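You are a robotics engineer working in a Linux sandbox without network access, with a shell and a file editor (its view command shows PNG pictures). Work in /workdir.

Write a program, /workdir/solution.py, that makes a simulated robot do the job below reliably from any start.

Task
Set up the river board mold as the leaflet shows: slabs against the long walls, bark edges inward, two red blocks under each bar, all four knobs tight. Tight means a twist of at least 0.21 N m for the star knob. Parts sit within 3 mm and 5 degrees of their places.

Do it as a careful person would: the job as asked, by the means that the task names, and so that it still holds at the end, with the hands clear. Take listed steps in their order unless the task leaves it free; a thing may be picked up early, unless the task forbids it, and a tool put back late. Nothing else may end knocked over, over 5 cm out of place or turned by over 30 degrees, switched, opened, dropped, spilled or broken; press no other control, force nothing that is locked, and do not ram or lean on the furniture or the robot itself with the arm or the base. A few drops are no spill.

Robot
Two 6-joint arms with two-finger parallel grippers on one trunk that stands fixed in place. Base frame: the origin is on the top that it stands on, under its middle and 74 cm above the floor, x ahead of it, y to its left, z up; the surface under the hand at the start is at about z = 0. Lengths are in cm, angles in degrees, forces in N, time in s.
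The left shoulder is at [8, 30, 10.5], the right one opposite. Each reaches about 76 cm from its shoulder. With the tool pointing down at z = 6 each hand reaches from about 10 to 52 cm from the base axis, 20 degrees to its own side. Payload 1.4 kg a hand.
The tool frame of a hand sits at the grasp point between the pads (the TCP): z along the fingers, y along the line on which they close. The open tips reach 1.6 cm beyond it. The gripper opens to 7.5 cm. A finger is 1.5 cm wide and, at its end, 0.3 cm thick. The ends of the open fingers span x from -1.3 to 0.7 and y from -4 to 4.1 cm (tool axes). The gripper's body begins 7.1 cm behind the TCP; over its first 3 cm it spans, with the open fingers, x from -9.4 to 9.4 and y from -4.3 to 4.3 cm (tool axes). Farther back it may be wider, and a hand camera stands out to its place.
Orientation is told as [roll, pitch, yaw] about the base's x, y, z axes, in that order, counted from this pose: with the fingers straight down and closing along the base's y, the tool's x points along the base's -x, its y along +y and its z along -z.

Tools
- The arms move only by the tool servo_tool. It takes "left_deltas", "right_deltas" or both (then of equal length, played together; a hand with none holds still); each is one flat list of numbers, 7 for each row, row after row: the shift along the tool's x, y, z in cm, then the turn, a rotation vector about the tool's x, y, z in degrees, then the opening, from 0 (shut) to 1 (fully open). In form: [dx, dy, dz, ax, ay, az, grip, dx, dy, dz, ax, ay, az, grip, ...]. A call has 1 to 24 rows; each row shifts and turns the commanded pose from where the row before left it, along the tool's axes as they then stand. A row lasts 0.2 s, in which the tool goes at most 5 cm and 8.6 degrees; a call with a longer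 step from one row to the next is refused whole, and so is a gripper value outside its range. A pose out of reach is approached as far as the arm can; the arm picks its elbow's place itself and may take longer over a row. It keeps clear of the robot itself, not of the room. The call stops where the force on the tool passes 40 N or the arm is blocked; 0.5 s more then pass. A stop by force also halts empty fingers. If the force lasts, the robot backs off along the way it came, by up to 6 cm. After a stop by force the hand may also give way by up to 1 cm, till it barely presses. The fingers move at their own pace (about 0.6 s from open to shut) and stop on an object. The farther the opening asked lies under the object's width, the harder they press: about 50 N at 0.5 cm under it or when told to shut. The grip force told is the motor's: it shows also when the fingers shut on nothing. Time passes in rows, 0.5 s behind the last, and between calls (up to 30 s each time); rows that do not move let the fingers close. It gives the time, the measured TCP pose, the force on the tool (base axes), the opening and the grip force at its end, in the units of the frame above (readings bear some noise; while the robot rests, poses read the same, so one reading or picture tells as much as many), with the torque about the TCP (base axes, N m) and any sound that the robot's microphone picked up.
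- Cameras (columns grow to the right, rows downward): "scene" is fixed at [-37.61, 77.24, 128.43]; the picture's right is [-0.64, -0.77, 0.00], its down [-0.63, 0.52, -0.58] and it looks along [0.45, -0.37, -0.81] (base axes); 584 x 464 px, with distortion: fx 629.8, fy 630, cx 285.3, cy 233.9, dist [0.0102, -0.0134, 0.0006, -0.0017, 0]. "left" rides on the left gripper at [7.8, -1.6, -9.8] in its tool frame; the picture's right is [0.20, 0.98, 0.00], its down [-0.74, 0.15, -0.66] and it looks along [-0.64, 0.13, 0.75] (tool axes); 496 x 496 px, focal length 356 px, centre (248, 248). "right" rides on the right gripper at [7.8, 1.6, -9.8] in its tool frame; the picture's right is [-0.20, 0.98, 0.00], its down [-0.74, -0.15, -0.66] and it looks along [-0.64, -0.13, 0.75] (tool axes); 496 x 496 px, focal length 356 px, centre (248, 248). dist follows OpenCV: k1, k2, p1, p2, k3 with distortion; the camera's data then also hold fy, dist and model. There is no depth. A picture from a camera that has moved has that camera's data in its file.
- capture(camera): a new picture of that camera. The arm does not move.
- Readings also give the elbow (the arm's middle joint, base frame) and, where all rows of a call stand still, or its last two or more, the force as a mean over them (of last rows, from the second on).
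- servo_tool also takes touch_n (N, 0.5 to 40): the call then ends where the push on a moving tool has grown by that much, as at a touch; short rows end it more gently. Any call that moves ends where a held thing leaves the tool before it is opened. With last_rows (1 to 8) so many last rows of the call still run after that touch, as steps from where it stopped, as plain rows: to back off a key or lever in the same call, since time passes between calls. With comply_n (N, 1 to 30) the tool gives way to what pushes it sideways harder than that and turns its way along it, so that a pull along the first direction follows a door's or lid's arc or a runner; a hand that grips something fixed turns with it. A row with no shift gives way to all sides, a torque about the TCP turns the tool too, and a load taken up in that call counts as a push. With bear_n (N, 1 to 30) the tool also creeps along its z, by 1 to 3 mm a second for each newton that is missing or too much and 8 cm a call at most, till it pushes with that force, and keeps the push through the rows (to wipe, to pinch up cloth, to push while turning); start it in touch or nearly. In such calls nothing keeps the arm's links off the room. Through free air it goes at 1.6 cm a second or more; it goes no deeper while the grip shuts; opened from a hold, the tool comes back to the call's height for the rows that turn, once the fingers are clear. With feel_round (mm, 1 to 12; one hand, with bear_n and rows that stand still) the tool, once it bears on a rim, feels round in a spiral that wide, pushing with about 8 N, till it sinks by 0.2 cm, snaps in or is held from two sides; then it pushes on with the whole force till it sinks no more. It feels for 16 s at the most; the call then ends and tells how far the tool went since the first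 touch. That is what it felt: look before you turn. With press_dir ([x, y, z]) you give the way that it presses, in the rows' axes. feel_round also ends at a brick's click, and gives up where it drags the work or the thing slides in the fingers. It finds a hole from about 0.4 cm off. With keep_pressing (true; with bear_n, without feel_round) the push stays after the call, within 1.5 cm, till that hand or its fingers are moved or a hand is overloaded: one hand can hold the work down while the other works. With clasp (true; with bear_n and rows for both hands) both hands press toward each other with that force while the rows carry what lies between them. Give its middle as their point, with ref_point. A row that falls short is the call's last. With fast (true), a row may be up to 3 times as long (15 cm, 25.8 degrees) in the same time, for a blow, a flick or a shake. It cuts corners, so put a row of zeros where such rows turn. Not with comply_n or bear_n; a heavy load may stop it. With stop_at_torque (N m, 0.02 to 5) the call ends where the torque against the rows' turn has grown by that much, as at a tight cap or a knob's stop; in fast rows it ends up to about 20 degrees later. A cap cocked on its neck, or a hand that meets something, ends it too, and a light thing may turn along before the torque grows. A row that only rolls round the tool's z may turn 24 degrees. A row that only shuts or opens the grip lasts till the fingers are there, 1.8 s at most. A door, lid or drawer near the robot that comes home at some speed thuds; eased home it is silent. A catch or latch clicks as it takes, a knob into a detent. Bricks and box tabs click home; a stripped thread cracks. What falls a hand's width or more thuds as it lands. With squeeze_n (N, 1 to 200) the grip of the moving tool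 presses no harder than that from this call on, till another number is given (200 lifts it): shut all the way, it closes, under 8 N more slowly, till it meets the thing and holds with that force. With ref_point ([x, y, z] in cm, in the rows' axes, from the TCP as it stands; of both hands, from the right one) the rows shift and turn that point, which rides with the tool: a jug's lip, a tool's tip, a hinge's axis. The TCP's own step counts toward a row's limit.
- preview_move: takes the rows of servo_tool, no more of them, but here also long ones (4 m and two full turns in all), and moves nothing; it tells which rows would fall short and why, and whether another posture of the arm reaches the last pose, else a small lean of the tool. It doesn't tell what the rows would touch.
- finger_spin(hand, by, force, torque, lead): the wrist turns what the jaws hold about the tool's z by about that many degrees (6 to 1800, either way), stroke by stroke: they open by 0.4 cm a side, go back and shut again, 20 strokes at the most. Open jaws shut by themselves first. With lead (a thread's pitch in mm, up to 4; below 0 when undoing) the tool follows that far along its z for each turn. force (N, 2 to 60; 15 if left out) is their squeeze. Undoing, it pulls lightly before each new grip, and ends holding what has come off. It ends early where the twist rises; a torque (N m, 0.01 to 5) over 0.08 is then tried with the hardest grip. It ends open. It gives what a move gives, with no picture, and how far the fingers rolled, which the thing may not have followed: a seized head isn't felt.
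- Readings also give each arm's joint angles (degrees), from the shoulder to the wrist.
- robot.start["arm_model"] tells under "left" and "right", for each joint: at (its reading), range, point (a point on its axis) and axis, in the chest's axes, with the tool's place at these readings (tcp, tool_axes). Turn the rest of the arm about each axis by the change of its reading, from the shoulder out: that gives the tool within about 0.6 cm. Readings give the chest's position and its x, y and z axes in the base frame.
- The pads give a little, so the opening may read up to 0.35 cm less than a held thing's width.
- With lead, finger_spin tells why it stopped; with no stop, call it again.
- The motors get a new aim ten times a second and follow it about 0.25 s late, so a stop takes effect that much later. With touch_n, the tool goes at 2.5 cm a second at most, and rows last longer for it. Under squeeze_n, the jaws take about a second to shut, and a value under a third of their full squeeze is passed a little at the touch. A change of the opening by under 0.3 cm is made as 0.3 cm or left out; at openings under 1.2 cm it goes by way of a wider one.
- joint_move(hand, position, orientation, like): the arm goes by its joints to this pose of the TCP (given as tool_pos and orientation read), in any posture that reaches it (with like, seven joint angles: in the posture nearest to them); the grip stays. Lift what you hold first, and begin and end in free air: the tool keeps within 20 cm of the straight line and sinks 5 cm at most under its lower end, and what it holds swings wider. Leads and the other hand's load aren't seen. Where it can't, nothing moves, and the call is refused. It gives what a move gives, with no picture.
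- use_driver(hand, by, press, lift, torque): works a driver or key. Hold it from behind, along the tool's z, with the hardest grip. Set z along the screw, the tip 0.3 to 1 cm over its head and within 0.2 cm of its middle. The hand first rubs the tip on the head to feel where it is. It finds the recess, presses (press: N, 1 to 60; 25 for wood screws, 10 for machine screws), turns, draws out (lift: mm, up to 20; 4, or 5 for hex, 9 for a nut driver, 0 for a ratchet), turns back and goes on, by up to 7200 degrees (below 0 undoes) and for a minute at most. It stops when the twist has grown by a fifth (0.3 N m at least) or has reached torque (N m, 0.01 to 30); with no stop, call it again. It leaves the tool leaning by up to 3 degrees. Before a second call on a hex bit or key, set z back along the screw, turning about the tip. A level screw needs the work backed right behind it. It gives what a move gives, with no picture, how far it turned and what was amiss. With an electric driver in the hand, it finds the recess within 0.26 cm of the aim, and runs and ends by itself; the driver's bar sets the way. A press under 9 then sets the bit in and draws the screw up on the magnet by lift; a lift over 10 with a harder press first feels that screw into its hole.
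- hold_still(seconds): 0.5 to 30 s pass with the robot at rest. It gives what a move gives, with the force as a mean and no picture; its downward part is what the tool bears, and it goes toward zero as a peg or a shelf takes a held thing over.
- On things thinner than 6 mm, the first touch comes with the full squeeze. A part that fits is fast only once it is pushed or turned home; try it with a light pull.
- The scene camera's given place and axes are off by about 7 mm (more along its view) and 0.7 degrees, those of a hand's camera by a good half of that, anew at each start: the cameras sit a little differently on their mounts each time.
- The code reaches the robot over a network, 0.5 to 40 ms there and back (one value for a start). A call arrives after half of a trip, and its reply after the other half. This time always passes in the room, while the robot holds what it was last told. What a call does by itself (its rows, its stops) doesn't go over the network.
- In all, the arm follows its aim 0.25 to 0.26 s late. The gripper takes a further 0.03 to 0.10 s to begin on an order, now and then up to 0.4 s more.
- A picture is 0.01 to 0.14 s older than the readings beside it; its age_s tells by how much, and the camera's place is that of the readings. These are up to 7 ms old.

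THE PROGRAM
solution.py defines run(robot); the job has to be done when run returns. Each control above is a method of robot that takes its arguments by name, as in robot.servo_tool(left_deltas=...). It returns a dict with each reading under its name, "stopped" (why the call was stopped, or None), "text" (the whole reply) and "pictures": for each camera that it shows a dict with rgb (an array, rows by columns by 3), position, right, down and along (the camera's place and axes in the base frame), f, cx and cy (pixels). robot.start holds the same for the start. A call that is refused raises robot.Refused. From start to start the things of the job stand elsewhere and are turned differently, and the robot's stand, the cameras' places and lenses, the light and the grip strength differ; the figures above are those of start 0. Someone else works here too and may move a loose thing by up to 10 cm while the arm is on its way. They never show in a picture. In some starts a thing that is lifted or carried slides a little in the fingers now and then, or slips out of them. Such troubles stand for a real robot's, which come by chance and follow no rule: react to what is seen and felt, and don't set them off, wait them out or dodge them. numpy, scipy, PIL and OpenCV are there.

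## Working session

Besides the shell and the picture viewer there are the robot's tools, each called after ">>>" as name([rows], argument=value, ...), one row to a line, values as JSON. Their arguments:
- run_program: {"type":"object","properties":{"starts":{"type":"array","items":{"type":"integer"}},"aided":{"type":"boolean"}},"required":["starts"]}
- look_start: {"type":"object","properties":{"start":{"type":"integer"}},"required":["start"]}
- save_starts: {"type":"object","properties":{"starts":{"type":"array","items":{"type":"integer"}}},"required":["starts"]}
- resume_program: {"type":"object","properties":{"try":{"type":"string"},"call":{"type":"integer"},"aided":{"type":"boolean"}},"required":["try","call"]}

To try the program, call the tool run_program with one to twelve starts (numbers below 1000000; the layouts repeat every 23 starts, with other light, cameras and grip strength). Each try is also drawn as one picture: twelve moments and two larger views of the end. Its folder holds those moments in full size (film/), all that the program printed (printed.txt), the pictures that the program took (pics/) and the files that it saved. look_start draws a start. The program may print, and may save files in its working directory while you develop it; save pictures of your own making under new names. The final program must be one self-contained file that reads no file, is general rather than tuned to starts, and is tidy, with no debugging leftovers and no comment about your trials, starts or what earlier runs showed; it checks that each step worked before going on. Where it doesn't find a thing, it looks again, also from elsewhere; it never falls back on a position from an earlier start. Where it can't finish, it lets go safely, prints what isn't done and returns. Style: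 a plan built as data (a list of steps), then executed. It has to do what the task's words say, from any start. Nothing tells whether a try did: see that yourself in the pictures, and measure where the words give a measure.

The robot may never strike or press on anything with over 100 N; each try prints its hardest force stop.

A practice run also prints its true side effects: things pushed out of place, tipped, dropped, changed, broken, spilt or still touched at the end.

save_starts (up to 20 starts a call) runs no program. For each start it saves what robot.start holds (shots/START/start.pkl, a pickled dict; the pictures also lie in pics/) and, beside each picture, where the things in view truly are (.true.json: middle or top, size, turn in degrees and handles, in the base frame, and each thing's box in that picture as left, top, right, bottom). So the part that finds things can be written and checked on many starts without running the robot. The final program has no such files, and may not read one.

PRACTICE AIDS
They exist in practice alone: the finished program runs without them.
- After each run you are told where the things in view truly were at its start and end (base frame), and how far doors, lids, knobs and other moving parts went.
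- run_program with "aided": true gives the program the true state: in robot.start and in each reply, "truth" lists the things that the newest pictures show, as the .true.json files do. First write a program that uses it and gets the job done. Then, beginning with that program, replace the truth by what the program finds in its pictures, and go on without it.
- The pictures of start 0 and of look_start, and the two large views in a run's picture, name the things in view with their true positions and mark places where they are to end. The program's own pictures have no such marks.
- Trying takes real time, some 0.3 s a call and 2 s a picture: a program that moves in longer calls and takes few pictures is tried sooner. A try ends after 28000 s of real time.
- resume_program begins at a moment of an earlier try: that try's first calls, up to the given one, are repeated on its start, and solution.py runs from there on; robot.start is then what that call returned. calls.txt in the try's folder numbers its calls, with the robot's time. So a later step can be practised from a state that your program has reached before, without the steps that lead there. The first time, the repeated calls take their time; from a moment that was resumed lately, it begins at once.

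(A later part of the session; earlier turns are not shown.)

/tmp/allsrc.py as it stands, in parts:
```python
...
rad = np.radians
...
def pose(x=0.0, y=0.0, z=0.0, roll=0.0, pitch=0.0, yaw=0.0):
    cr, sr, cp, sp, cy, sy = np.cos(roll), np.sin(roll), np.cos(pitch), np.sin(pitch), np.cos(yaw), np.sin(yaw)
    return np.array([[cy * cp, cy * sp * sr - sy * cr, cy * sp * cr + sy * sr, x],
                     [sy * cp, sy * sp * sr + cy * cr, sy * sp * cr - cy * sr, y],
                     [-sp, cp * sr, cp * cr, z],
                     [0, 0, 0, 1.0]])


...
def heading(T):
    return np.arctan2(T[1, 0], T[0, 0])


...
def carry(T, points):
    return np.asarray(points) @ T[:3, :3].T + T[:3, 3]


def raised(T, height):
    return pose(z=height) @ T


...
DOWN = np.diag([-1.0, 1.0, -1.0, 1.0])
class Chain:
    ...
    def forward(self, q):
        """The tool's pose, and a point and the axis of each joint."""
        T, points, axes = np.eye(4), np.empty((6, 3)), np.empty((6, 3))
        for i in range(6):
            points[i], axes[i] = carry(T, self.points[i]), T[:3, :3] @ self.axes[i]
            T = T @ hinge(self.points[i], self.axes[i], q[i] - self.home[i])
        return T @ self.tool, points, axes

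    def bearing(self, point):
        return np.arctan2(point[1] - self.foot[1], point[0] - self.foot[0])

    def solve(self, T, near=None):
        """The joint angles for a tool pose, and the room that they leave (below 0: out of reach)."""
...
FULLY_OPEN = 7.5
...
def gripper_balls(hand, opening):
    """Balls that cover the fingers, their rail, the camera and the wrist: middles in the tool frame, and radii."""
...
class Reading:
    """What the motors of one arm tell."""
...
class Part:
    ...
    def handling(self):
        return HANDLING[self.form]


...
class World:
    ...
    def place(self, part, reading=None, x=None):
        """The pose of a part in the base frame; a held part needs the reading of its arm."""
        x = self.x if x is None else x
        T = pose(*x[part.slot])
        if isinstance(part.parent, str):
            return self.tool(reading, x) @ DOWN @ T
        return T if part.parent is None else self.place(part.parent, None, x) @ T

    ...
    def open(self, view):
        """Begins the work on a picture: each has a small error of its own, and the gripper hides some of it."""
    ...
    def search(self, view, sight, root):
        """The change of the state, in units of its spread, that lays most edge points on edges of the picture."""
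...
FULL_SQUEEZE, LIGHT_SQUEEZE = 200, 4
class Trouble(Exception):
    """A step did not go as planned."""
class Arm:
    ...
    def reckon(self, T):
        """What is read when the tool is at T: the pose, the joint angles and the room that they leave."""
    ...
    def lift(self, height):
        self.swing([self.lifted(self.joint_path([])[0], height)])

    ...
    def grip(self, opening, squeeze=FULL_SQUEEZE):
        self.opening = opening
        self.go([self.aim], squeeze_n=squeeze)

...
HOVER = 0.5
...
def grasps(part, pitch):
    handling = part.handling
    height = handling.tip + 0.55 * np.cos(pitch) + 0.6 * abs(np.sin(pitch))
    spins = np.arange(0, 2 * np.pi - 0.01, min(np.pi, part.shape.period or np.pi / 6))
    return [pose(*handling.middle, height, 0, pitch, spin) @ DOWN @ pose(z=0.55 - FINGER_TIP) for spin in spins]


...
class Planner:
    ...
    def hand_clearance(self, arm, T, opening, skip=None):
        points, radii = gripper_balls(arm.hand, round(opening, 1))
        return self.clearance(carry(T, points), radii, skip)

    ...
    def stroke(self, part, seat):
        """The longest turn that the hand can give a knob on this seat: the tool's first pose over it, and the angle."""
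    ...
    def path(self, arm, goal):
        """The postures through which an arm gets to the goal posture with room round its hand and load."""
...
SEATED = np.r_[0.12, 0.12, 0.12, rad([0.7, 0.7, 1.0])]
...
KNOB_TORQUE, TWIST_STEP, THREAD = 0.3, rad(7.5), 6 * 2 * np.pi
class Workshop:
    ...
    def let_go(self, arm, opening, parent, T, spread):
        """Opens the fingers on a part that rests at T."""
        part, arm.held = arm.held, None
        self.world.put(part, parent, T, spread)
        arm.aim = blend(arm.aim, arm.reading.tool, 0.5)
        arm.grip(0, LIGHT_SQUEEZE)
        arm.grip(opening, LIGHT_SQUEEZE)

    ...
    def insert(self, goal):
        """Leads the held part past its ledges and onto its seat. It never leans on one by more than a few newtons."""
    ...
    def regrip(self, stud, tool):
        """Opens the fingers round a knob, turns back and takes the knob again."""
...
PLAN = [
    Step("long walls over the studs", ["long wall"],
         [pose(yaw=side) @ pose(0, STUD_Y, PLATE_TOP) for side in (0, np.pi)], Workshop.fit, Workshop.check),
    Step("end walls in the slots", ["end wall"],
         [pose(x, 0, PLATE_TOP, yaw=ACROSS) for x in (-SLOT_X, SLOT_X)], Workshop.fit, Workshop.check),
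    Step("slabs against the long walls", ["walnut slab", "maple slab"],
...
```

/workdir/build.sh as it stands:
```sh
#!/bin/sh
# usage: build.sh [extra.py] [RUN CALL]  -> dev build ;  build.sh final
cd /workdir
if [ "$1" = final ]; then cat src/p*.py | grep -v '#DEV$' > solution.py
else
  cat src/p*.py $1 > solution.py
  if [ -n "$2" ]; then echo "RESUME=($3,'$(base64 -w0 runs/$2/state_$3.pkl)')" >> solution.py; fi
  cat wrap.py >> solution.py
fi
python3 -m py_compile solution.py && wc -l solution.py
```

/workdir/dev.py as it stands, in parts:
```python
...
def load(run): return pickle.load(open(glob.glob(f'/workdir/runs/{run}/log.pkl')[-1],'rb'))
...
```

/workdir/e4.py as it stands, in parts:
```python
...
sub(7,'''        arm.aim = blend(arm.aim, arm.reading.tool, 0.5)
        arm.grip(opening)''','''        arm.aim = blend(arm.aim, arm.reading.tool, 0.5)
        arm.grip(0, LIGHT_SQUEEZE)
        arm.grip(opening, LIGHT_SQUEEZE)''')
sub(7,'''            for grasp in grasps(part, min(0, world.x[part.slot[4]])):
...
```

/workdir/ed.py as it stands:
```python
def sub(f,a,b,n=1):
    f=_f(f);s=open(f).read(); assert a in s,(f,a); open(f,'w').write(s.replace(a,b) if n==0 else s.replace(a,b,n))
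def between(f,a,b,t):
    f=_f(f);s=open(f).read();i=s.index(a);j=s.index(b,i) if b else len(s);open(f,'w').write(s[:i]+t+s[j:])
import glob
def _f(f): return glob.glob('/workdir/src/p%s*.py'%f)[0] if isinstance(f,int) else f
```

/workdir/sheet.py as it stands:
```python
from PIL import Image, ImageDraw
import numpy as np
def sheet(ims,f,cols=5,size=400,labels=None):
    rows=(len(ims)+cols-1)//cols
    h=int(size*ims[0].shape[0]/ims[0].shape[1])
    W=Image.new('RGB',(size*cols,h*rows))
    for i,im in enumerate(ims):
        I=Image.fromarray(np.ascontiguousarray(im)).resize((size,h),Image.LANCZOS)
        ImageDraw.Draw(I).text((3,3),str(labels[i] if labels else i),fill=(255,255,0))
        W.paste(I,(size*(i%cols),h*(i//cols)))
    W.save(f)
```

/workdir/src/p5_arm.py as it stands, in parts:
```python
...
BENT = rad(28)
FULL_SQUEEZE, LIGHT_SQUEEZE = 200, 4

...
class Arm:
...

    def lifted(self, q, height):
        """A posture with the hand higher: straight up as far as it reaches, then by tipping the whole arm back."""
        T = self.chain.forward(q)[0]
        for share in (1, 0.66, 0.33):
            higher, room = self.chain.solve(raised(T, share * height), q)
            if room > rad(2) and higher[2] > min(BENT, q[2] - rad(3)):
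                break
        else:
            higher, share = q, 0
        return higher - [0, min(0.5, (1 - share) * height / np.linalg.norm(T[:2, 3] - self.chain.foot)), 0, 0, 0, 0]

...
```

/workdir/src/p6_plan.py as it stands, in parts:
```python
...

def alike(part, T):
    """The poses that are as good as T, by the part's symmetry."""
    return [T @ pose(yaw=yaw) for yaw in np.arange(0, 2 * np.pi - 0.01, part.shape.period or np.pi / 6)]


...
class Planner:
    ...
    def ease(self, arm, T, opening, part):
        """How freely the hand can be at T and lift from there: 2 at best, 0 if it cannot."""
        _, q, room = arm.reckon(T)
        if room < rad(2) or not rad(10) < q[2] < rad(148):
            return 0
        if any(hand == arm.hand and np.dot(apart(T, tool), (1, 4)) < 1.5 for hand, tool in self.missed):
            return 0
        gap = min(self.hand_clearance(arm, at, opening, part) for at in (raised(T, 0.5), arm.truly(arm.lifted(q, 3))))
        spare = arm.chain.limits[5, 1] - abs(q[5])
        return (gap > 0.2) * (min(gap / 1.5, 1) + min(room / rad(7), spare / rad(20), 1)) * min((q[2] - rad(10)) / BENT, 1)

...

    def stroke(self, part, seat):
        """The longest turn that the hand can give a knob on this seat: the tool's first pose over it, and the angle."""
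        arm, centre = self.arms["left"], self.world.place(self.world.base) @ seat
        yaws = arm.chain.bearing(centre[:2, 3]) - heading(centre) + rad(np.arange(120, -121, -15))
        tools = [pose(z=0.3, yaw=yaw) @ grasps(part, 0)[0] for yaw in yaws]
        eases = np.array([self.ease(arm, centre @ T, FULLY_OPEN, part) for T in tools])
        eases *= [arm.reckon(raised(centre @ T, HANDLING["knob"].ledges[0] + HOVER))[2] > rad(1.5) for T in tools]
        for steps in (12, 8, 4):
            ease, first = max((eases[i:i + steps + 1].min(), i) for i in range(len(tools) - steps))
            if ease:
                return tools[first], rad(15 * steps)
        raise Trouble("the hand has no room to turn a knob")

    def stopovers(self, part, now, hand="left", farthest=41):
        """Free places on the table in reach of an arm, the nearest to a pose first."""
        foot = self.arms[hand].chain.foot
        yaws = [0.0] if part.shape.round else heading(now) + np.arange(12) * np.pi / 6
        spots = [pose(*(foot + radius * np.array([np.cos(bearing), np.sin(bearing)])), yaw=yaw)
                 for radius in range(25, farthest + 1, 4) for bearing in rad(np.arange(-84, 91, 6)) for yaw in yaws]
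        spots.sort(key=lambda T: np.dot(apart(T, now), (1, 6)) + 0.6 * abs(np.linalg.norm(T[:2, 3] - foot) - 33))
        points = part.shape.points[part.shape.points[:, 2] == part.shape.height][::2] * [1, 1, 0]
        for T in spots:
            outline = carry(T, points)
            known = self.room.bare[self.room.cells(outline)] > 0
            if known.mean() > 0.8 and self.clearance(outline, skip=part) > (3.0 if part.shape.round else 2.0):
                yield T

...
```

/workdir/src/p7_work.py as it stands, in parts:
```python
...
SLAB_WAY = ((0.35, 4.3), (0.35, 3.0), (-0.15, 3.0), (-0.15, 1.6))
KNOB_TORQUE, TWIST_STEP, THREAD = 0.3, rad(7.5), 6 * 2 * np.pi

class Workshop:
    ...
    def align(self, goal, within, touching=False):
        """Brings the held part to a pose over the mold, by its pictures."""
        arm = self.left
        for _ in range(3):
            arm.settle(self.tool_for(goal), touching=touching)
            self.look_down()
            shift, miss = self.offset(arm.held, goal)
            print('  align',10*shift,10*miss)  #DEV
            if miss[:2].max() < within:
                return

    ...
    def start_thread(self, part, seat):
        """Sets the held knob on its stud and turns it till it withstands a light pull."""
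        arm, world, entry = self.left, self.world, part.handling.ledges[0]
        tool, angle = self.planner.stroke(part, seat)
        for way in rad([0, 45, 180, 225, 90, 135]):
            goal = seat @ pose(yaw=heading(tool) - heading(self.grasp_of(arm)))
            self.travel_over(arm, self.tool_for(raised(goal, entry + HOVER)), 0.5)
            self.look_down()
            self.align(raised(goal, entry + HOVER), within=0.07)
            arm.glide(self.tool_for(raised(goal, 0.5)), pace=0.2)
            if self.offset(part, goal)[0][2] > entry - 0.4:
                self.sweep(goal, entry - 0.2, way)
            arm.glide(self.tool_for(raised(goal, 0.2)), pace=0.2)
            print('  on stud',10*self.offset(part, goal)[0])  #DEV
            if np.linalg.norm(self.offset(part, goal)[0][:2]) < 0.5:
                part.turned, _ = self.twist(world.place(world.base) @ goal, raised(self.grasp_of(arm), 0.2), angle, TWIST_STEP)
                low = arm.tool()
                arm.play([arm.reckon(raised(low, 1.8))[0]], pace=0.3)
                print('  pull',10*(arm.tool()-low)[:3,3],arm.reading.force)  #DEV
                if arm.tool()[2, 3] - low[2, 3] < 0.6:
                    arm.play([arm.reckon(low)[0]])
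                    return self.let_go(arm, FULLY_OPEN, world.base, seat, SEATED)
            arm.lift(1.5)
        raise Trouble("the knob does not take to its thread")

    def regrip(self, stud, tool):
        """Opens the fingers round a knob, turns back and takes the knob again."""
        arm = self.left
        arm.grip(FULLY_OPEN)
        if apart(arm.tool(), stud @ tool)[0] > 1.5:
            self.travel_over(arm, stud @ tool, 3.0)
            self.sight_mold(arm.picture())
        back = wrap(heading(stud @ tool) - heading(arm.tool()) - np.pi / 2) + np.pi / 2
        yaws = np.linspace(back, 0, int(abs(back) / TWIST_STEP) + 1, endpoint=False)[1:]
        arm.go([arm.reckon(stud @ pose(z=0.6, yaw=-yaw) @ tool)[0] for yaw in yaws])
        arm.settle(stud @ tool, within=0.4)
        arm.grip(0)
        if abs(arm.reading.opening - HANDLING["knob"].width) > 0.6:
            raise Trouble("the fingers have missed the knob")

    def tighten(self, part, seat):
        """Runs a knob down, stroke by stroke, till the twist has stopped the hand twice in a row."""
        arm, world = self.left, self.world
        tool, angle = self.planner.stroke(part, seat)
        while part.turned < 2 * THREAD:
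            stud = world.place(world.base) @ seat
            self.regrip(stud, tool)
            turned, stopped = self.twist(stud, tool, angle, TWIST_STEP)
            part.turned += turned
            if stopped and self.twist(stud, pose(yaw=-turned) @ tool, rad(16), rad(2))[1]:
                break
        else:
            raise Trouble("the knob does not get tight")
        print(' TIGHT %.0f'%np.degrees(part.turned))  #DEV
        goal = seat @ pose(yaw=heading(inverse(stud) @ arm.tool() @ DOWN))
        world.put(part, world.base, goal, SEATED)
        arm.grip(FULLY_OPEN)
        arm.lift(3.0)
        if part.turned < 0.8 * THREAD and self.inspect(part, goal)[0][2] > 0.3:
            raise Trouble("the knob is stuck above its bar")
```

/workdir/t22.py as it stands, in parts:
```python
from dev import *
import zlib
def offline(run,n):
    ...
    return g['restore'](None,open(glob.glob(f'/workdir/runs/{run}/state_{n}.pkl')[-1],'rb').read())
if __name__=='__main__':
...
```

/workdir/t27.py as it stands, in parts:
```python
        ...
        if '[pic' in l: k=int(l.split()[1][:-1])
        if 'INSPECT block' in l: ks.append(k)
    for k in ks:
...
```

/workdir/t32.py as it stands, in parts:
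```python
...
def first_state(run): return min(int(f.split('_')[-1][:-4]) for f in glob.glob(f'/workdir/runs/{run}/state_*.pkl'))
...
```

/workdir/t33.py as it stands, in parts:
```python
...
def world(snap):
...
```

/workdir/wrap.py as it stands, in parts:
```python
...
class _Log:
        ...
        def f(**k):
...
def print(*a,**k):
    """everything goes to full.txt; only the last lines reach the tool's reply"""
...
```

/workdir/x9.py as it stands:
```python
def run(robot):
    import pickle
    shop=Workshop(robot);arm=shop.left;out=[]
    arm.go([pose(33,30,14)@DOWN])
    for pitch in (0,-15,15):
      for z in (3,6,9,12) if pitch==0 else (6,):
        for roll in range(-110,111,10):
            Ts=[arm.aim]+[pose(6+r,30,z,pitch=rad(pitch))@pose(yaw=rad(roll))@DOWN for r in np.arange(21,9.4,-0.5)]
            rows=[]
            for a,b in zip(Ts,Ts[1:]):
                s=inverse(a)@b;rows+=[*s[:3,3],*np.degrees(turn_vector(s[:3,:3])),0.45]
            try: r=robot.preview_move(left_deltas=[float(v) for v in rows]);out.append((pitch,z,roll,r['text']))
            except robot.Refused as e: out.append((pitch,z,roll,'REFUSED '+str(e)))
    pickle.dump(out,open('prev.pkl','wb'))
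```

```bash
cd /workdir; cat > t43.py <<'EOF'
import pickle,re,collections
o=pickle.load(open('runs/031_start54/prev.pkl','rb'))
T=collections.defaultdict(dict);why=collections.Counter()
for p,z,roll,t in o:
    m=re.search(r'\(row (\d+): ([^;]*);',t)
    T[p,z][roll]=21-0.5*(int(m.group(1))-2) if m else 9
    why[m.group(2) if m else t[:30]]+=1
if __name__=='__main__':
    print(why)
    print(' '*8,*['%4d'%r for r in range(-110,111,10)])
    for k,v in T.items(): print('%3d %3d '%k,*['%4.1f'%x for x in v.values()])
EOF
python3 t43.py
```

```text
Counter({"the arm would meet the robot's body": 112, 'every row is in reach': 26})
         -110 -100  -90  -80  -70  -60  -50  -40  -30  -20  -10    0   10   20   30   40   50   60   70   80   90  100  110
  0   3  14.0 13.5 13.0 13.0 13.0 12.0 11.0 13.5 15.5 16.0 16.5 16.0 14.0 11.5  9.0  9.0 11.0 12.0 12.5 13.0 13.0 13.5 14.0
  0   6  14.0 13.0 13.0 13.0 12.5 12.0 11.0 12.0 14.0 14.5 15.0 14.5 12.5  9.0  9.0  9.0 11.0 12.0 12.5 13.0 13.0 13.0 14.0
  0   9  12.5 12.0 11.5 11.5 11.5 11.0 10.5  9.0 10.0 11.0 12.0 11.5  9.0  9.0  9.0  9.0 10.5 11.0 11.5 12.0 11.5 12.0 12.5
  0  12  11.0 11.0 11.0 10.5 11.0 10.5 10.0  9.0  9.0  9.0  9.0  9.0  9.0  9.0  9.0  9.0 10.0 10.5 11.0 11.0 11.0 11.0 11.0
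-15   6  15.5 15.0 14.5 14.5 14.0 13.5 12.5 15.0 17.5 18.0 18.5 18.0 16.0 13.0 10.0 11.0 12.5 13.5 14.0 14.5 14.5 15.0 15.5
 15   6  12.0 11.5 11.0 11.0 11.0 10.5  9.0  9.0 10.5 11.0 11.5 11.0  9.0  9.0  9.0  9.0  9.0 10.5 11.0 11.0 11.0 11.5 12.0
```

```bash
cd /workdir; cat > t44.py <<'EOF'
from t22 import *
from t43 import T
S=offline('030_start54',48);arm=S.left;ch=arm.chain
pts,rr=gripper_balls('left',3.4)
def seg(P,a,b):
    t=np.clip((P-a)@(b-a)/np.sum((b-a)**2),0,1);return np.linalg.norm(P-a-t[:,None]*(b-a),axis=1)
print(ch.points)
for (p,z),v in T.items():
    o=[];o2=[]
    for roll,r in v.items():
        if r==9 or roll%20: continue
        X=pose(6+r+0.25,30,z,pitch=rad(p))@pose(yaw=rad(roll))@DOWN;q,_=ch.solve(X);_,P,_=ch.forward(q)
        d=seg(carry(X,pts),P[1],P[2])-rr;i=d.argmin();o.append('%d:%.1f(%.0f,%.0f,%.0f)'%(roll,d[i],*pts[i]))
    print(p,z,*o)
EOF
python3 t44.py
```

```text
[[ 6.01 29.99  6.4 ]
 [ 8.01 29.97 10.49]
 [19.09 29.87 34.46]
 [44.23 29.65 36.43]
 [48.14 29.62 29.01]
 [44.17 29.64 25.5 ]]
0 3 -100:6.2(-2,-4,-8) -80:5.9(1,-4,-8) -60:5.3(1,-4,-8) -40:4.4(8,-2,-10) -20:4.2(8,-2,-10) 0:4.2(8,-2,-10) 20:3.3(8,-2,-10) 60:5.3(1,4,-8) 80:5.9(1,4,-8) 100:6.2(-2,4,-8)
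0 6 -100:6.4(-2,-4,-8) -80:6.6(1,-4,-8) -60:6.1(1,-4,-8) -40:4.2(8,-2,-10) -20:3.8(8,-2,-10) 0:3.8(8,-2,-10) 60:6.1(1,4,-8) 80:6.6(1,4,-8) 100:6.4(-2,4,-8)
0 9 -100:7.2(-2,-4,-8) -80:6.8(1,-4,-8) -60:6.4(1,-3,-4) -20:2.6(8,-2,-10) 0:2.9(8,-2,-10) 60:6.4(1,3,-4) 80:7.2(1,4,-8) 100:7.2(-2,4,-8)
0 12 -100:7.1(-2,-2,0) -80:6.8(1,-2,1) -60:6.8(1,-2,1) 60:6.8(1,2,1) 80:7.3(1,2,1) 100:7.1(-2,2,0)
-15 6 -100:6.1(-3,-4,-8) -80:5.9(1,-4,-8) -60:5.3(1,-4,-8) -40:4.2(8,-2,-10) -20:4.3(8,-2,-10) 0:4.3(8,-2,-10) 20:3.3(8,-2,-10) 40:4.3(1,4,-8) 60:5.3(1,4,-8) 80:5.9(1,4,-8) 100:6.1(-3,4,-8)
15 6 -100:7.2(-2,-4,-8) -80:6.8(1,-4,-8) -60:6.6(1,-3,-4) -20:2.9(8,-2,-10) 0:2.9(8,-2,-10) 60:6.6(1,3,-4) 80:6.8(1,4,-8) 100:7.2(-2,4,-8)
```

```bash
cd /workdir; cat > t44.py <<'EOF'
from t22 import *
from t43 import T
from scipy.optimize import least_squares
S=offline('030_start54',48);arm=S.left;ch=arm.chain
def seg(P,a,b):
    t=np.clip((P-a)@(b-a)/np.sum((b-a)**2),0,1);return np.linalg.norm(P-a-t[:,None]*(b-a),axis=1)
D=[]
for (p,z),v in T.items():
    for roll,r in v.items():
        X=pose(6+r+0.25+0.25*(r==9),30,z,pitch=rad(p))@pose(yaw=rad(roll))@DOWN;q,_=ch.solve(X);_,P,_=ch.forward(q)
        D.append((X,P,r==9,p,z,roll))
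def res(v):
    pts=np.array([[v[0],v[1],v[2]],[v[3],v[4],v[5]],[v[3],-v[4],v[5]]]);o=[]
    for X,P,free,*_ in D:
        d=seg(carry(X,pts),P[1],P[1]+v[7]*(P[2]-P[1])).min()-v[6];o.append(min(d,0) if free else d)
    return np.array(o)
for x0 in ([8.3,-1.6,-10.3,-4,8,-8,6.5,1],[8.3,-1.6,-10.3,-4,8,-8,6.5,.1]):
  r=least_squares(res,x0);print(r.x,np.std(r.fun),r.fun.min(),r.fun.max())
  print(np.round(r.fun.reshape(6,-1),1))
EOF
python3 t44.py
```

```text
[   9.15   -2.19   -6.03   -1.24    3.99   -0.18    4.78 -371.39] 0.6958275884477851 -1.9172558243720554 1.913464709643252
[[-0.3 -0.9 -1.4 -0.9 -0.2 -0.7 -1.   0.6  0.4 -0.1  0.3  0.4  0.2  0.8 -1.  -1.9 -1.  -0.7 -0.9 -0.9 -1.4 -0.9 -0.4]
 [ 0.6 -0.5 -0.3  0.1  0.1  0.3  0.   0.4 -0.2 -0.8 -0.6 -0.3 -0.1  0.  -0.1 -0.9  0.   0.3  0.1  0.1 -0.3 -0.5  0.6]
 [ 0.4 -0.1 -0.5 -0.1  0.4  0.6  0.9  0.   0.7 -0.1 -0.1  0.3  0.   0.   0.   0.   0.9  0.6  0.4  0.4 -0.5 -0.1  0.4]
 [ 0.6  0.6  0.7  0.6  1.5  1.7  1.9  0.   0.   0.   0.   0.   0.   0.   0.   0.   1.9  1.7  1.5  1.   0.7  0.6  0.6]
 [ 0.6 -0.1 -0.7 -0.6 -0.8 -0.8 -1.2  0.7  0.7  0.1  0.5  0.6  0.4  0.9 -1.9 -1.9 -1.2 -0.8 -0.8 -0.6 -0.7 -0.1  0.5]
 [ 0.3 -0.2 -0.5 -0.1  0.6  0.8  0.   0.   0.2 -0.4 -0.4 -0.1  0.   0.   0.   0.   0.   0.8  0.6 -0.1 -0.5 -0.2  0.3]]
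[  8.13  -2.02 -16.19  -1.11   4.23  -5.29   7.69   0.44] 0.4126282196007072 -0.9579572191104697 1.3952599809418098
[[ 0.7  0.1 -0.2  0.1  0.6  0.3 -0.  -0.   0.1 -0.2  0.   0.1 -0.2 -0.2  0.  -0.7  0.1  0.3  0.1  0.1 -0.2  0.1  0.6]
 [ 0.4 -0.6 -0.5 -0.2 -0.2 -0.  -0.2  0.3  0.3 -0.   0.1  0.3  0.2 -0.  -0.2 -1.  -0.2 -0.  -0.2 -0.2 -0.5 -0.6  0.4]
 [-0.1 -0.6 -0.9 -0.6 -0.1  0.   0.3 -0.  -0.  -0.2  0.   0.2  0.   0.   0.  -0.   0.3  0.  -0.1 -0.2 -0.9 -0.6 -0.1]
 [ 0.4  0.3  0.4  0.3  1.   1.1  1.4  0.   0.   0.   0.   0.   0.   0.   0.   0.   1.4  1.2  1.   0.6  0.4  0.3  0.4]
 [ 0.7  0.2 -0.2  0.1  0.   0.2 -0.3 -0.4 -0.  -0.3 -0.1  0.  -0.2 -0.3 -0.7 -0.7 -0.1  0.2  0.1  0.1 -0.2  0.2  0.7]
 [ 0.  -0.5 -0.9 -0.5 -0.1  0.1 -0.4  0.   0.3 -0.1 -0.   0.1  0.   0.   0.   0.  -0.4  0.1 -0.1 -0.5 -0.9 -0.5  0. ]]
```

```bash
cd /workdir; sed -i 's/    arm.go(\[pose(33,30,14)@DOWN\])/    arm.opening=3.4;arm.go([pose(33,30,14)@DOWN]);arm.grip(3.4)/; s/for z in (3,6,9,12) if/for z in (3,6,7.5,9) if/; s/np.arange(21,9.4,-0.5)/np.arange(17.4,8.1,-0.4)/' x9.py; ./build.sh x9.py
python3 - <<'EOF'
import sys;sys.path.insert(0,'/workdir')
from t32 import *
out=[]
for f in sorted(glob.glob('/workdir/runs/0[23]*_start*')):
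    run=f.split('/')[-1];n=int(run.split('start')[1])%23
    if n in [o[0] for o in out] or not glob.glob(f+'/state_*') or int(run[:3])<23: continue
    S=offline(run,first_state(run));B=S.world.place(S.world.base)
    d=[np.hypot(*(carry(B,[x,y,0])[:2]-S.left.chain.foot)) for x in(-6,6) for y in(-7,7)];out.append((n,round(min(d),1),round(max(d),1)))
print(sorted(out))
EOF
```

```text
1783 solution.py
[(0, np.float64(22.1), np.float64(36.1)), (1, np.float64(19.3), np.float64(34.1)), (2, np.float64(16.6), np.float64(29.6)), (3, np.float64(17.2), np.float64(30.2)), (4, np.float64(18.0), np.float64(32.9)), (5, np.float64(20.9), np.float64(34.6)), (6, np.float64(17.8), np.float64(30.0)), (7, np.float64(18.3), np.float64(34.6)), (8, np.float64(10.3), np.float64(26.1)), (9, np.float64(17.3), np.float64(29.7)), (10, np.float64(18.3), np.float64(33.9)), (11, np.float64(20.1), np.float64(33.8)), (12, np.float64(19.3), np.float64(34.0)), (13, np.float64(24.0), np.float64(35.7)), (14, np.float64(24.6), np.float64(38.8)), (15, np.float64(21.6), np.float64(34.3)), (16, np.float64(20.1), np.float64(35.0)), (17, np.float64(20.9), np.float64(34.3)), (18, np.float64(21.4), np.float64(33.2)), (19, np.float64(20.6), np.float64(36.4)), (20, np.float64(25.5), np.float64(39.2)), (21, np.float64(20.2), np.float64(33.3)), (22, np.float64(22.4), np.float64(36.8))]
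```

>>> run_program(starts=[54])

```text
start 54: the program ran to its end; ended at 3 s after 140 calls; force stops 0; side effects: none; picture: runs/032_start54/film.png
truly, at the start (base frame, cm): mold base middle [24.2, 26.9, 3.8], turned -87.0 degrees; long white wall middle [27.5, 46.3, 1.5], turned 2.0 degrees; yellow end wall middle [8.8, 57.3, 1.5], turned -59.0 degrees; clamp bar middle [34.8, 58.6, 0.5], turned -98.0 degrees; long white wall middle [31.6, 53.0, 1.5], turned -1.0 degrees; yellow end wall middle [37.9, 64.0, 1.5], turned -95.0 degrees; clamp bar middle [32.2, -9.2, 0.5], turned -94.0 degrees; dark walnut slab middle [30.6, 6.4, 0.9], turned -179.0 degrees; pale maple slab middle [34.3, -2.3, 0.9], turned 173.0 degrees; red block middle [10.7, 0.0, 0.6], turned 49.0 degrees; red block middle [14.9, -13.0, 0.6], turned -117.0 degrees; red block middle [23.8, -14.2, 0.6], turned -89.0 degrees; red block middle [30.0, -15.2, 0.6], turned 93.0 degrees; star knob middle [18.1, 64.6, 1.0], turned 163.0 degrees; star knob middle [32.7, 73.7, 1.0], turned 98.0 degrees; star knob middle [5.1, -9.3, 1.0], turned -62.0 degrees
truly, at the end (base frame, cm): mold base middle [24.2, 26.9, 3.8], turned -87.0 degrees; long white wall middle [27.5, 46.3, 1.5], turned 2.0 degrees; yellow end wall middle [8.8, 57.3, 1.5], turned -59.0 degrees; clamp bar middle [34.8, 58.6, 0.5], turned -98.0 degrees; long white wall middle [31.6, 53.0, 1.5], turned -1.0 degrees; yellow end wall middle [37.9, 64.0, 1.5], turned -95.0 degrees; clamp bar middle [32.2, -9.2, 0.5], turned -94.0 degrees; dark walnut slab middle [30.6, 6.4, 0.9], turned -179.0 degrees; pale maple slab middle [34.3, -2.3, 0.9], turned 173.0 degrees; red block middle [10.7, 0.0, 0.6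], turned 49.0 degrees; red block middle [14.9, -13.0, 0.6], turned -117.0 degrees; red block middle [23.8, -14.2, 0.6], turned -89.0 degrees; red block middle [30.0, -15.2, 0.6], turned 93.0 degrees; star knob middle [18.1, 64.6, 1.0], turned 163.0 degrees; star knob middle [5.1, -9.3, 1.0], turned -62.0 degrees; green paint jar middle [38.0, -35.0, 5.1], turned -96.0 degrees
calls 141 pics 0 real 43 robot 42
```

```bash
cd /workdir; sed -i "s/031_start54/032_start54/; s/21-0.5\*(int(m.group(1))-2) if m else 9/17.4-0.4*(int(m.group(1))-2) if m else 8/" t43.py; python3 t43.py; python3 -c "
from dev import *
L=load('032_start54');print({k:str(v)[:60] for k,v in L[-1][2].items()})"
```

```text
Counter({"the arm would meet the robot's body": 133, 'every row is in reach': 5})
         -110 -100  -90  -80  -70  -60  -50  -40  -30  -20  -10    0   10   20   30   40   50   60   70   80   90  100  110
  0   3  11.8 11.4 11.0 11.0 11.0 10.6 10.2 13.4 15.4 16.2 16.6 16.2 14.2 11.8  8.6  9.4 10.2 10.6 11.0 11.0 11.0 11.4 12.2
  0   6  11.8 11.0 10.6 10.6 10.6 10.6 10.2 12.2 13.8 14.6 15.0 14.6 12.2  9.0  8.6  9.4  9.8 10.6 11.0 10.6 11.0 11.0 11.8
  0   7  11.0 10.2  9.8 10.2 10.2  9.8  9.8 11.0 12.2 13.0 13.4 13.0 11.0  8.0  8.6  9.4  9.8 10.2 10.2 10.2 10.2 10.2 11.0
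  0   9  10.6  9.8  9.4  9.4  9.8  9.4  9.4  9.0  9.8 11.0 11.4 11.4  8.6  8.0  8.6  9.0  9.4  9.4  9.8  9.4  9.8  9.8 10.6
-15   6  13.4 12.6 12.6 12.2 12.2 12.2 12.2 15.4 17.4 17.8 17.8 17.8 16.2 12.6  9.8 11.0 11.8 11.8 12.2 12.6 12.6 13.0 13.4
 15   6   9.8  9.4  9.0  9.0  9.0  8.6  8.6  8.6 10.2 10.6 11.4 11.0  9.0  8.0  8.0  8.0  8.6  9.0  9.0  9.4  9.4  9.4  9.8
{'stopped': 'None', 'text': 'left hand would fall short: row 21, 22, 23, 24 (row 21: the ', 'left hand would fall short': "row 21, 22, 23, 24 (row 21: the arm would meet the robot's b", 'pictures': '{}'}
```

```bash
cd /workdir; cat > t44.py <<'EOF'
from t22 import *
import re
S=offline('030_start54',48);arm=S.left;ch=arm.chain
def seg(P,a,b):
    t=np.clip((P-a)@(b-a)/np.sum((b-a)**2),0,1);return np.linalg.norm(P-a-t[:,None]*(b-a),axis=1)
D=[]
for run,op,r0,dr in(('031',7.5,21,.5),('032',3.4,17.4,.4)):
  for p,z,roll,t in pickle.load(open(f'runs/{run}_start54/prev.pkl','rb')):
    m=re.search(r'\(row (\d+): ([^;]*);',t)
    if not m: continue
    r=r0-dr*(int(m.group(1))-2.5)
    X=pose(6+r,30,z,pitch=rad(p))@pose(yaw=rad(roll))@DOWN;q,_=ch.solve(X);_,P,_=ch.forward(q)
    pts,rr=gripper_balls('left',op);d=seg(carry(X,pts),P[1],P[2])-rr;i=d.argmin()
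    D.append((op,p,z,roll,d[i],pts[i],X,P))
for key in sorted({d[:3] for d in D}):
    print(key,' '.join('%d:%.1f%s'%(d[3],d[4],'c' if d[5][0]>4 else 'r' if d[5][2]<-7 else 'f') for d in D if d[:3]==key and d[3]%20==0))
pickle.dump(D,open('/tmp/D.pkl','wb'))
EOF
python3 t44.py
```

```text
(3.4, -15, 6) -100:3.8r -80:3.7r -60:4.0r -40:4.4c -20:4.0c 0:4.1c 20:3.1c 40:4.3r 60:3.7r 80:4.1r 100:4.2r
(3.4, 0, 3) -100:4.1r -80:3.9r -60:3.9r -40:4.3c -20:4.3c 0:4.4c 20:3.4c 40:4.1r 60:3.9r 80:3.9r 100:4.1r
(3.4, 0, 6) -100:4.6r -80:4.5r -60:4.8r -40:4.3c -20:3.8c 0:3.8c 20:2.9c 40:4.8f 60:4.8r 80:4.5r 100:4.6r
(3.4, 0, 7.5) -100:4.9r -80:5.0r -60:4.8f -40:4.1c -20:3.2c 0:3.2c 40:5.0f 60:5.2f 80:5.0r 100:4.9r
(3.4, 0, 9) -100:5.2f -80:5.1f -60:4.9f -40:3.5c -20:2.5c 0:2.9c 40:5.0f 60:4.9f 80:5.1f 100:5.2f
(3.4, 15, 6) -100:5.3f -80:5.1r -60:4.6f -40:3.7c -20:2.6c 0:2.9c 60:5.0f 80:5.4r 100:5.3f
(7.5, -15, 6) -100:5.6f -80:5.3f -60:4.7f -40:4.2c -20:4.3c 0:4.3c 20:3.3c 40:4.3r 60:4.7f 80:5.3f 100:5.6f
(7.5, 0, 3) -100:5.6f -80:5.3f -60:4.8f -40:4.4c -20:4.2c 0:4.2c 20:3.3c 60:4.8f 80:5.3f 100:5.6f
(7.5, 0, 6) -100:5.4f -80:5.6f -60:5.0f -40:4.2c -20:3.8c 0:3.8c 60:5.0f 80:5.6f 100:5.4f
(7.5, 0, 9) -100:5.3f -80:5.1f -60:4.9f -20:2.6c 0:2.9c 60:4.9f 80:5.5f 100:5.3f
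(7.5, 0, 12) -100:5.1f -80:4.8f -60:5.1f 60:5.1f 80:5.3f 100:5.1f
(7.5, 15, 6) -100:5.5f -80:5.2f -60:5.0f -20:2.9c 0:2.9c 60:5.0f 80:5.2f 100:5.5f
```

```bash
cd /workdir; cat > e8.py <<'EOF'
from ed import *
sub(5,'FULL_SQUEEZE, LIGHT','''# The robot keeps its hand about this far from the middle of its upper arm.
SELF_GAP = 5.1
FULL_SQUEEZE, LIGHT''')
sub(5,'    def lifted(self, q, height):','''    def self_clearance(self, q, opening):
        """How much farther the hand is from the upper arm than the robot needs."""
        T, joints, _ = self.chain.forward(q)
        points, radii = gripper_balls(self.hand, round(opening, 1))
        rays, bone = carry(T, points) - joints[1], joints[2] - joints[1]
        beside = rays - np.clip(rays @ bone / (bone @ bone), 0, 1)[:, None] * bone
        return np.min(np.linalg.norm(beside, axis=1) - 0.6 * radii) - SELF_GAP

    def lifted(self, q, height):''')
sub(6,'''        spare = arm''','''        gap = min(gap, arm.self_clearance(q, opening))
        spare = arm''')
between(6,'    def stroke(self','    def stopovers','''    def stroke(self, part, seat):
        """The longest turn that the hand can give a knob on this seat."""
        arm, centre = self.arms["left"], self.world.place(self.world.base) @ seat
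        yaws = arm.chain.bearing(centre[:2, 3]) - heading(centre) + np.arange(16, -17, -1) * TWIST_STEP
        tools = [pose(z=0.3, yaw=yaw) @ grasps(part, 0)[0] for yaw in yaws]
        reached = [arm.reckon(raised(centre @ T, part.handling.ledges[0] + HOVER))[2] > rad(1.5) for T in tools]
        eases = {opening: np.array([self.ease(arm, centre @ T, opening, part) for T in tools]) * reached
                 for opening in (FULLY_OPEN, part.handling.width + 1.8)}
        for steps, opening in itertools.product((24, 16, 8, 6, 5), eases):
            ease, first = max((eases[opening][i:i + steps + 1].min(), i) for i in range(len(tools) - steps))
            if ease:
                return Stroke(tools[first], steps * TWIST_STEP, opening)
        raise Trouble("the hand has no room to turn a knob")

''')
sub(6,'''

def alike(''','''
# A turn of a knob: the tool's first pose over the seat, the angle, and the opening for the way back.
Stroke = namedtuple("Stroke", "tool angle opening")
TWIST_STEP = rad(7.5)


def alike(''')
sub(7,'KNOB_TORQUE, TWIST_STEP, THREAD = 0.3, rad(7.5), 6','KNOB_TORQUE, THREAD = 0.3, 6')
sub(7,'''        tool, angle = self.planner.stroke(part, seat)
        for way''','''        tool, angle, opening = self.planner.stroke(part, seat)
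        for way''')
sub(7,'self.let_go(arm, FULLY_OPEN, world.base, seat, SEATED)','self.let_go(arm, opening, world.base, seat, SEATED)')
sub(7,'def regrip(self, stud, tool):','def regrip(self, stud, tool, opening):')
sub(7,'''        arm = self.left
        arm.grip(FULLY_OPEN)
        if apart''','''        arm = self.left
        arm.grip(opening)
        if apart''')
sub(7,'''        tool, angle = self.planner.stroke(part, seat)
        while''','''        tool, angle, opening = self.planner.stroke(part, seat)
        while''')
sub(7,'self.regrip(stud, tool)','self.regrip(stud, tool, opening)')
sub(7,'''        arm.grip(FULLY_OPEN)
        arm.lift(3.0)
        if part.turned''','''        arm.grip(opening)
        arm.lift(3.0)
        if part.turned''')
EOF
python3 e8.py; ./build.sh
cat > t45.py <<'EOF'
from t22 import *
S=offline('030_start54',1029);W=S.world;P=S.planner;arm=S.left
knob=[p for p in W.parts if p.kind=='knob'][0]
for seat in PLAN[5].seats:
    c=W.place(W.base)@seat
    try:
        s=P.stroke(knob,seat);r,q,_=arm.reckon(c@s.tool);print(c[:3,3],'read r %.1f z %.1f'%(np.hypot(*(r[:2,3]-[6,30])),r[2,3]),np.degrees(s.angle),s.opening,np.degrees(q))
    except Trouble as e:
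        print(e,c[:3,3])
        for yaw in range(-110,111,10):
            r,q,room=arm.reckon(c@pose(z=.3,yaw=arm.chain.bearing(c[:2,3])-heading(c)+rad(yaw))@grasps(knob,0)[0]);print(yaw,'r %.1f z %.1f'%(np.hypot(*(r[:2,3]-[6,30])),r[2,3]),'%.1f %.1f'%(arm.self_clearance(q,4.8),arm.self_clearance(q,3)),np.degrees(q).round(),'%.1f'%P.hand_clearance(arm,raised(c@pose(z=.3,yaw=arm.chain.bearing(c[:2,3])-heading(c)+rad(yaw))@grasps(knob,0)[0],.5),4.8,knob))
# lowest self clearance among readings
for run in ('030_start46','030_start48','030_start55'):
    L=load(run);v=[]
    for n,k,r in L[1::3]:
        if n=='servo_tool' and isinstance(r,dict):
            R=Reading(r,'left',arm.chain);v.append(arm.self_clearance(arm.chain.solve(R.tool,R.q)[0],R.opening))
    print(run,np.sort(v)[:8])
EOF
python3 t45.py
```

```text
1785 solution.py
[30.45 21.21  6.19] read r 26.9 z 8.7 180.0 7.5 [ 10.32   1.64 111.61  65.04  89.28  65.99]
[16.46 20.54  6.17] read r 15.0 z 8.8 119.99999999999999 7.5 [ 23.   -33.23 136.65  75.12  89.04 101.33]
[29.88 33.2   6.18] read r 25.1 z 8.7 180.0 7.5 [-17.34  -2.26 115.39  65.07  89.66  65.75]
[15.89 32.53  6.16] read r 11.3 z 8.7 59.99999999999999 4.8 [-35.81 -35.34 137.39  76.17  89.88  61.55]
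030_start46 [4.6  4.8  5.49 5.57 5.59 5.63 5.79 5.96]
030_start48 [-0.62  0.32  0.49  0.62  0.62  0.69  0.8   0.92]
030_start55 [-0.55  0.2   1.06  4.06  4.51  4.61  4.61  4.61]
```

```bash
cd /workdir; for s in 46 47 48 49 50 51 52 53 55 56 57; do grep -h 'laid\|INSPECT block' runs/030_start$s/full.txt | grep -B1 'INSPECT block' | grep -v '^--' | sed "s/('true', array(//; s/))//; s/INSPECT block/I/" | paste - - | sed "s/^/$s/" | python3 -c "
import sys,re
for l in sys.stdin:
    v=[[float(x) for x in re.split('[, ]+',m.strip())] for m in re.findall(r'\[([^\]]*)\]',l)]
    if len(v)<5: print(l[:2],'?',v);continue
    f=lambda a:'%5.1f %5.1f'%tuple(a[:2])
    print(l[:2],'laid est',f(v[0]),'z%4.1f'%v[0][2],'true',f(v[1]),'z%4.1f'%v[1][2],'| insp est',f(v[2]),'true',f(v[4]),'***'*((v[2][0]**2+v[2][1]**2)>4))
"; done
```

```text
46 laid est  -0.7   0.4 z 1.1 true  -1.5  -1.1 z 1.2 | insp est  -1.5   1.3 true  -2.1  -0.3 
46 laid est   0.4  -0.6 z 0.4 true  -0.6  -1.5 z 1.2 | insp est  -0.5  -0.2 true  -0.6  -1.5 
46 laid est   0.5   0.2 z 0.2 true  -1.8   3.6 z 2.2 | insp est  -2.0   3.4 true  -2.6   2.9 ***
46 laid est  -0.1   0.6 z 0.6 true  -0.3   1.3 z 0.2 | insp est  -0.8   1.4 true  -0.3   1.3 
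46 laid est   0.2   0.4 z 0.9 true   0.7   0.5 z 0.2 | insp est   1.0  -0.2 true   0.7   0.5 
47 laid est   0.8  -0.2 z 0.9 true   0.7  -0.5 z 0.2 | insp est   0.8  -0.5 true   0.7  -0.5 
47 laid est  -0.1   0.6 z 0.7 true   0.1  -0.1 z 0.2 | insp est   0.2  -0.5 true   0.1  -0.1 
47 laid est   0.9   0.1 z 1.1 true   1.9   0.5 z 1.2 | insp est   0.8   0.0 true   1.9   0.5 
47 laid est   0.0   0.1 z 1.1 true   1.0   1.1 z 0.2 | insp est   0.6   0.4 true   1.0   1.1 
48 laid est   0.3  -0.1 z 1.0 true   0.9  -0.3 z 0.2 | insp est   0.6  -0.8 true   0.9  -1.3 
48 laid est   0.0   0.6 z 1.1 true  -0.9   0.7 z 0.2 | insp est   0.1   0.6 true  -0.9   0.7 
48 laid est   0.2  -0.2 z 1.0 true   0.2   0.2 z 1.2 | insp est  -0.4  -0.1 true  -0.6   0.8 
48 laid est  -0.0  -0.3 z 1.2 true   0.0  -1.3 z 1.2 | insp est   0.3  -0.1 true   0.0  -0.3 
49 laid est  -0.0  -0.5 z 1.1 true   1.8  -0.1 z 1.2 | insp est   1.1   0.3 true   0.9  -0.5 
49 laid est   0.1   0.1 z 1.0 true   2.0   1.2 z 2.2 | insp est   0.7   0.3 true   3.0   1.1 
49 laid est  -0.1   0.3 z 1.1 true  -0.0   1.6 z 0.2 | insp est  -0.3  -0.3 true  -0.1   0.6 
49 laid est  -0.5   0.3 z 0.7 true  -1.0  -0.4 z 1.2 | insp est  -1.4  -0.1 true  -1.0  -0.4 
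50 laid est  -0.5   0.6 z 1.1 true  -0.4   1.4 z 1.2 | insp est   0.3   1.2 true   0.6   1.5 
50 laid est   0.2  -0.5 z 1.1 true   1.4  -0.4 z 1.2 | insp est   1.4   0.8 true   2.2   0.1 
50 laid est  -0.7   0.1 z 0.2 true  -1.8   0.5 z 1.2 | insp est  -1.1   0.6 true  -0.8   0.5 
50 laid est   0.5  -1.0 z 1.8 true   1.5  -2.5 z 0.2 | insp est   1.9  -1.7 true   2.4  -1.9 ***
50 laid est  -0.1  -0.1 z 0.8 true   0.4  -0.8 z 0.2 | insp est   0.4  -0.3 true   0.4  -0.8 
51 laid est   0.3  -0.0 z 1.5 true  -0.1   0.3 z 1.2 | insp est  -0.0  -0.2 true  -0.1   0.3 
51 laid est  -0.2  -0.8 z 1.5 true  -0.8  -0.8 z 1.2 | insp est  -0.8  -1.2 true  -0.8  -0.8 
51 laid est  -0.2  -0.7 z 1.5 true  -0.4  -2.1 z 0.2 | insp est  -0.2  -2.2 true   0.6  -2.1 ***
51 laid est   0.2  -0.5 z 1.2 true  -0.1  -0.4 z 1.2 | insp est  -1.5  -0.1 true  -1.1   0.6 
51 laid est   0.0  -0.7 z 0.4 true   0.6  -1.1 z 0.2 | insp est  -0.2  -0.2 true   0.7  -0.1 
52 laid est   0.0  -0.4 z 1.4 true  -0.6  -2.0 z 0.2 | insp est  -0.0  -1.6 true  -0.6  -2.0 
52 laid est  -0.8   0.0 z 1.4 true  -1.0  -0.7 z 0.2 | insp est  -0.1  -0.9 true  -1.0  -0.7 
52 laid est   0.1  -0.6 z 1.1 true   2.0  -0.3 z 0.2 | insp est   2.0  -0.5 true   2.0  -0.3 ***
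52 laid est  -0.6   0.5 z 0.3 true  -2.0  -0.3 z 0.2 | insp est  -1.4  -0.0 true  -2.0   0.7 
52 laid est   0.9  -0.7 z 1.8 true   1.0  -0.3 z 1.2 | insp est   0.1  -0.7 true  -0.0  -0.3 
53 laid est   0.6  -0.1 z 1.9 true  -0.5  -1.3 z 2.2 | insp est  -0.6   0.3 true  -0.7  -0.3 
53 laid est  -0.2   0.6 z 0.1 true   1.3   0.8 z 1.2 | insp est   0.7   0.5 true   1.3   0.8 
53 laid est   0.6   0.4 z 1.0 true   1.1  -0.7 z 0.2 | insp est   0.7  -0.6 true   1.1  -0.7 
53 laid est  -0.0   0.2 z 0.3 true   0.3  -1.9 z 0.2 | insp est   0.4   0.1 true   1.0  -0.6 
55 laid est  -0.5  -1.0 z 1.7 true   0.3  -0.6 z 0.2 | insp est   0.2  -0.9 true   0.3  -0.6 
55 laid est   0.4  -0.1 z 0.9 true   1.1   0.6 z 1.2 | insp est   0.6   0.1 true   1.1   0.6 
55 laid est  -0.6  -1.1 z 1.1 true  -0.1  -2.4 z 1.2 | insp est  -0.5  -1.9 true   0.8  -1.9 
55 laid est  -0.3   0.6 z 0.6 true  -0.9  -0.7 z 0.2 | insp est  -0.6  -0.0 true  -0.9  -0.7 
56 laid est  -0.3  -0.6 z 0.8 true   0.3  -1.2 z 1.2 | insp est   1.2  -0.8 true   0.6  -0.2 
56 laid est  -0.3  -0.5 z 1.2 true   0.7   0.7 z 1.2 | insp est  -0.0   0.7 true   0.7   0.7 
56 laid est   0.0  -0.3 z 0.3 true   0.3   0.2 z 2.2 | insp est  -0.5  -0.7 true  -0.5  -0.4 
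56 laid est   0.1  -0.3 z 0.7 true   0.4  -0.2 z 2.2 | insp est   0.5  -0.4 true   1.3  -0.6 
57 laid est   0.9   0.5 z 1.5 true   2.1  -0.3 z 0.2 | insp est   1.4   0.5 true   2.1  -0.3 
57 laid est  -0.1  -0.0 z 0.8 true  -1.1  -1.4 z 1.2 | insp est  -0.5  -0.1 true  -1.1  -1.4 
57 laid est   0.6   0.2 z 1.4 true   0.4  -2.1 z 0.2 | insp est   0.5  -1.1 true   0.4  -2.1 
57 laid est  -0.2   0.1 z 0.5 true  -1.1  -0.6 z 1.2 | insp est  -0.5  -0.1 true  -0.1  -0.6 
```

```bash
cd /workdir; grep -h 'INSPECT \(long\|end\|bar\)' runs/030_start*/full.txt | sed "s/('true', array(//; s/))//" | python3 -c "
import sys,re,numpy as np,collections
D=collections.defaultdict(list)
for l in sys.stdin:
    v=[[float(x) for x in re.split('[, ]+',m.strip())] for m in re.findall(r'\[([^\]]*)\]',l)]
    if len(v)==3:
        D[l[9:13]].append(np.ravel(v))
        if np.hypot(*v[0][:2])>2.3 or v[1][2]>2.5 or np.linalg.norm(v[2])>2.3: print(l.strip())
for k,v in D.items(): v=np.array(v);print(k,len(v),'est-true mean',(v[:,:3]-v[:,6:]).mean(0).round(1),'sd',(v[:,:3]-v[:,6:]).std(0).round(1))
"; grep -n -B32 'Trouble with the long' runs/030_start51/full.txt | grep -v 'settle\|follow\|pic\|held' | cut -c1-150 | head -30
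```

```text
INSPECT end wall [ 0.76 -1.61  1.31] [0.76 1.84 1.48] [ 1.36, -2.23,  0.15]
INSPECT end wall [-0.8  -0.22 -0.62] [0.8  0.47 0.88] [-2.71, -2.03,  0.15]
INSPECT end wall [ 1.13 -0.49  1.04] [1.13 0.57 1.28] [3.02, 0.51, 0.15]
INSPECT end wall [ 0.41 -0.92  0.67] [0.41 0.93 0.9 ] [-2.03, -1.95,  0.15]
INSPECT end wall [0.58 1.   1.28] [0.58 1.32 1.34] [1.88, 1.41, 0.15]
INSPECT long wall [-4.04  1.    5.22] [4.05 1.28 6.33] [-0.52,  1.06,  0.  ]
INSPECT long wall [-2.82  0.82  5.06] [2.83 0.89 6.07] [0.48, 1.03, 0.  ]
INSPECT end wall [-0.63 -0.68  1.28] [0.63 0.84 1.85] [-3.08, -1.  ,  0.15]
INSPECT end wall [0.05 0.28 1.02] [0.05 0.62 1.09] [2.99, 1.03, 0.15]
INSPECT end wall [-1.27  0.41  4.51] [1.28 0.92 5.58] [1.96, 1.07, 0.15]
INSPECT end wall [0.02 0.63 1.21] [0.02 0.69 1.25] [1.17, 2.11, 0.15]
long 26 est-true mean [-0.2  0.1  0.9] sd [1.1 0.4 1.3]
end  25 est-true mean [-0.  -0.   0.9] sd [1.5 0.8 0.9]
bar  24 est-true mean [-0.3 -0.   0.8] sd [0.8 0.4 0.3]
62-  align [-0.11 -0.88 -1.2 ] [0.11 1.02 1.4 ]
70-  align [0.7  0.03 0.26] [0.7  0.15 0.5 ]
73-  sink 4.50 [-0.11  0.25 47.57] [ 0.12  0.61 47.58] [ 1.  -0.5 -1.6]
74-  sink 3.86 [ 0.4   0.66 42.71] [ 0.4   0.68 42.97] [ 0.9  0.4 -0.9]
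75-  sink 2.65 [-0.13  0.68 33.32] [ 0.13  0.77 33.36] [ 0.6 -0.2 -1. ]
76-  sink 2.43 [ 0.1   0.36 28.93] [ 0.1   0.39 29.08] [-0.1  0.4 -0.9]
77-  sink 1.99 [-0.03  0.31 24.13] [ 0.03  0.53 24.4 ] [-1.5  0.9 -2.9]
78-  sink -0.55 [-0.07  0.7   1.04] [0.07 0.8  1.18] [-0.2  0.8 -0.6]
84- INSPECT long wall [-4.04  1.    5.22] [4.05 1.28 6.33] ('true', array([-0.52,  1.06,  0.  ]))
85:Trouble with the long wall: the long wall is off its place
--
134-   excess 1.5
148-  align [ 1.18 -1.05  0.14] [1.18 1.1  0.28]
154-  align [-0.1  -0.36  0.36] [0.1  0.48 0.58]
157-  sink 4.50 [ 0.23  0.43 46.56] [ 0.23  0.68 46.59] [-0.4  0.6 -2.2]
158-  sink 2.65 [ 0.68 -0.32 30.95] [ 0.68  0.42 31.07] [ 0.1  0.2 -2.3]
159-  sink 2.20 [ 0.42 -0.09 25.14] [ 0.42  0.23 25.25] [-0.6  0.8 -2. ]
160-  sink -0.55 [-0.71  0.84  1.18] [0.71 0.86 1.3 ] [0.6 0.4 0.6]
165- INSPECT long wall [-2.82  0.82  5.06] [2.83 0.89 6.07] ('true', array([0.48, 1.03, 0.  ]))
166:Trouble with the long wall: the long wall is off its place
```

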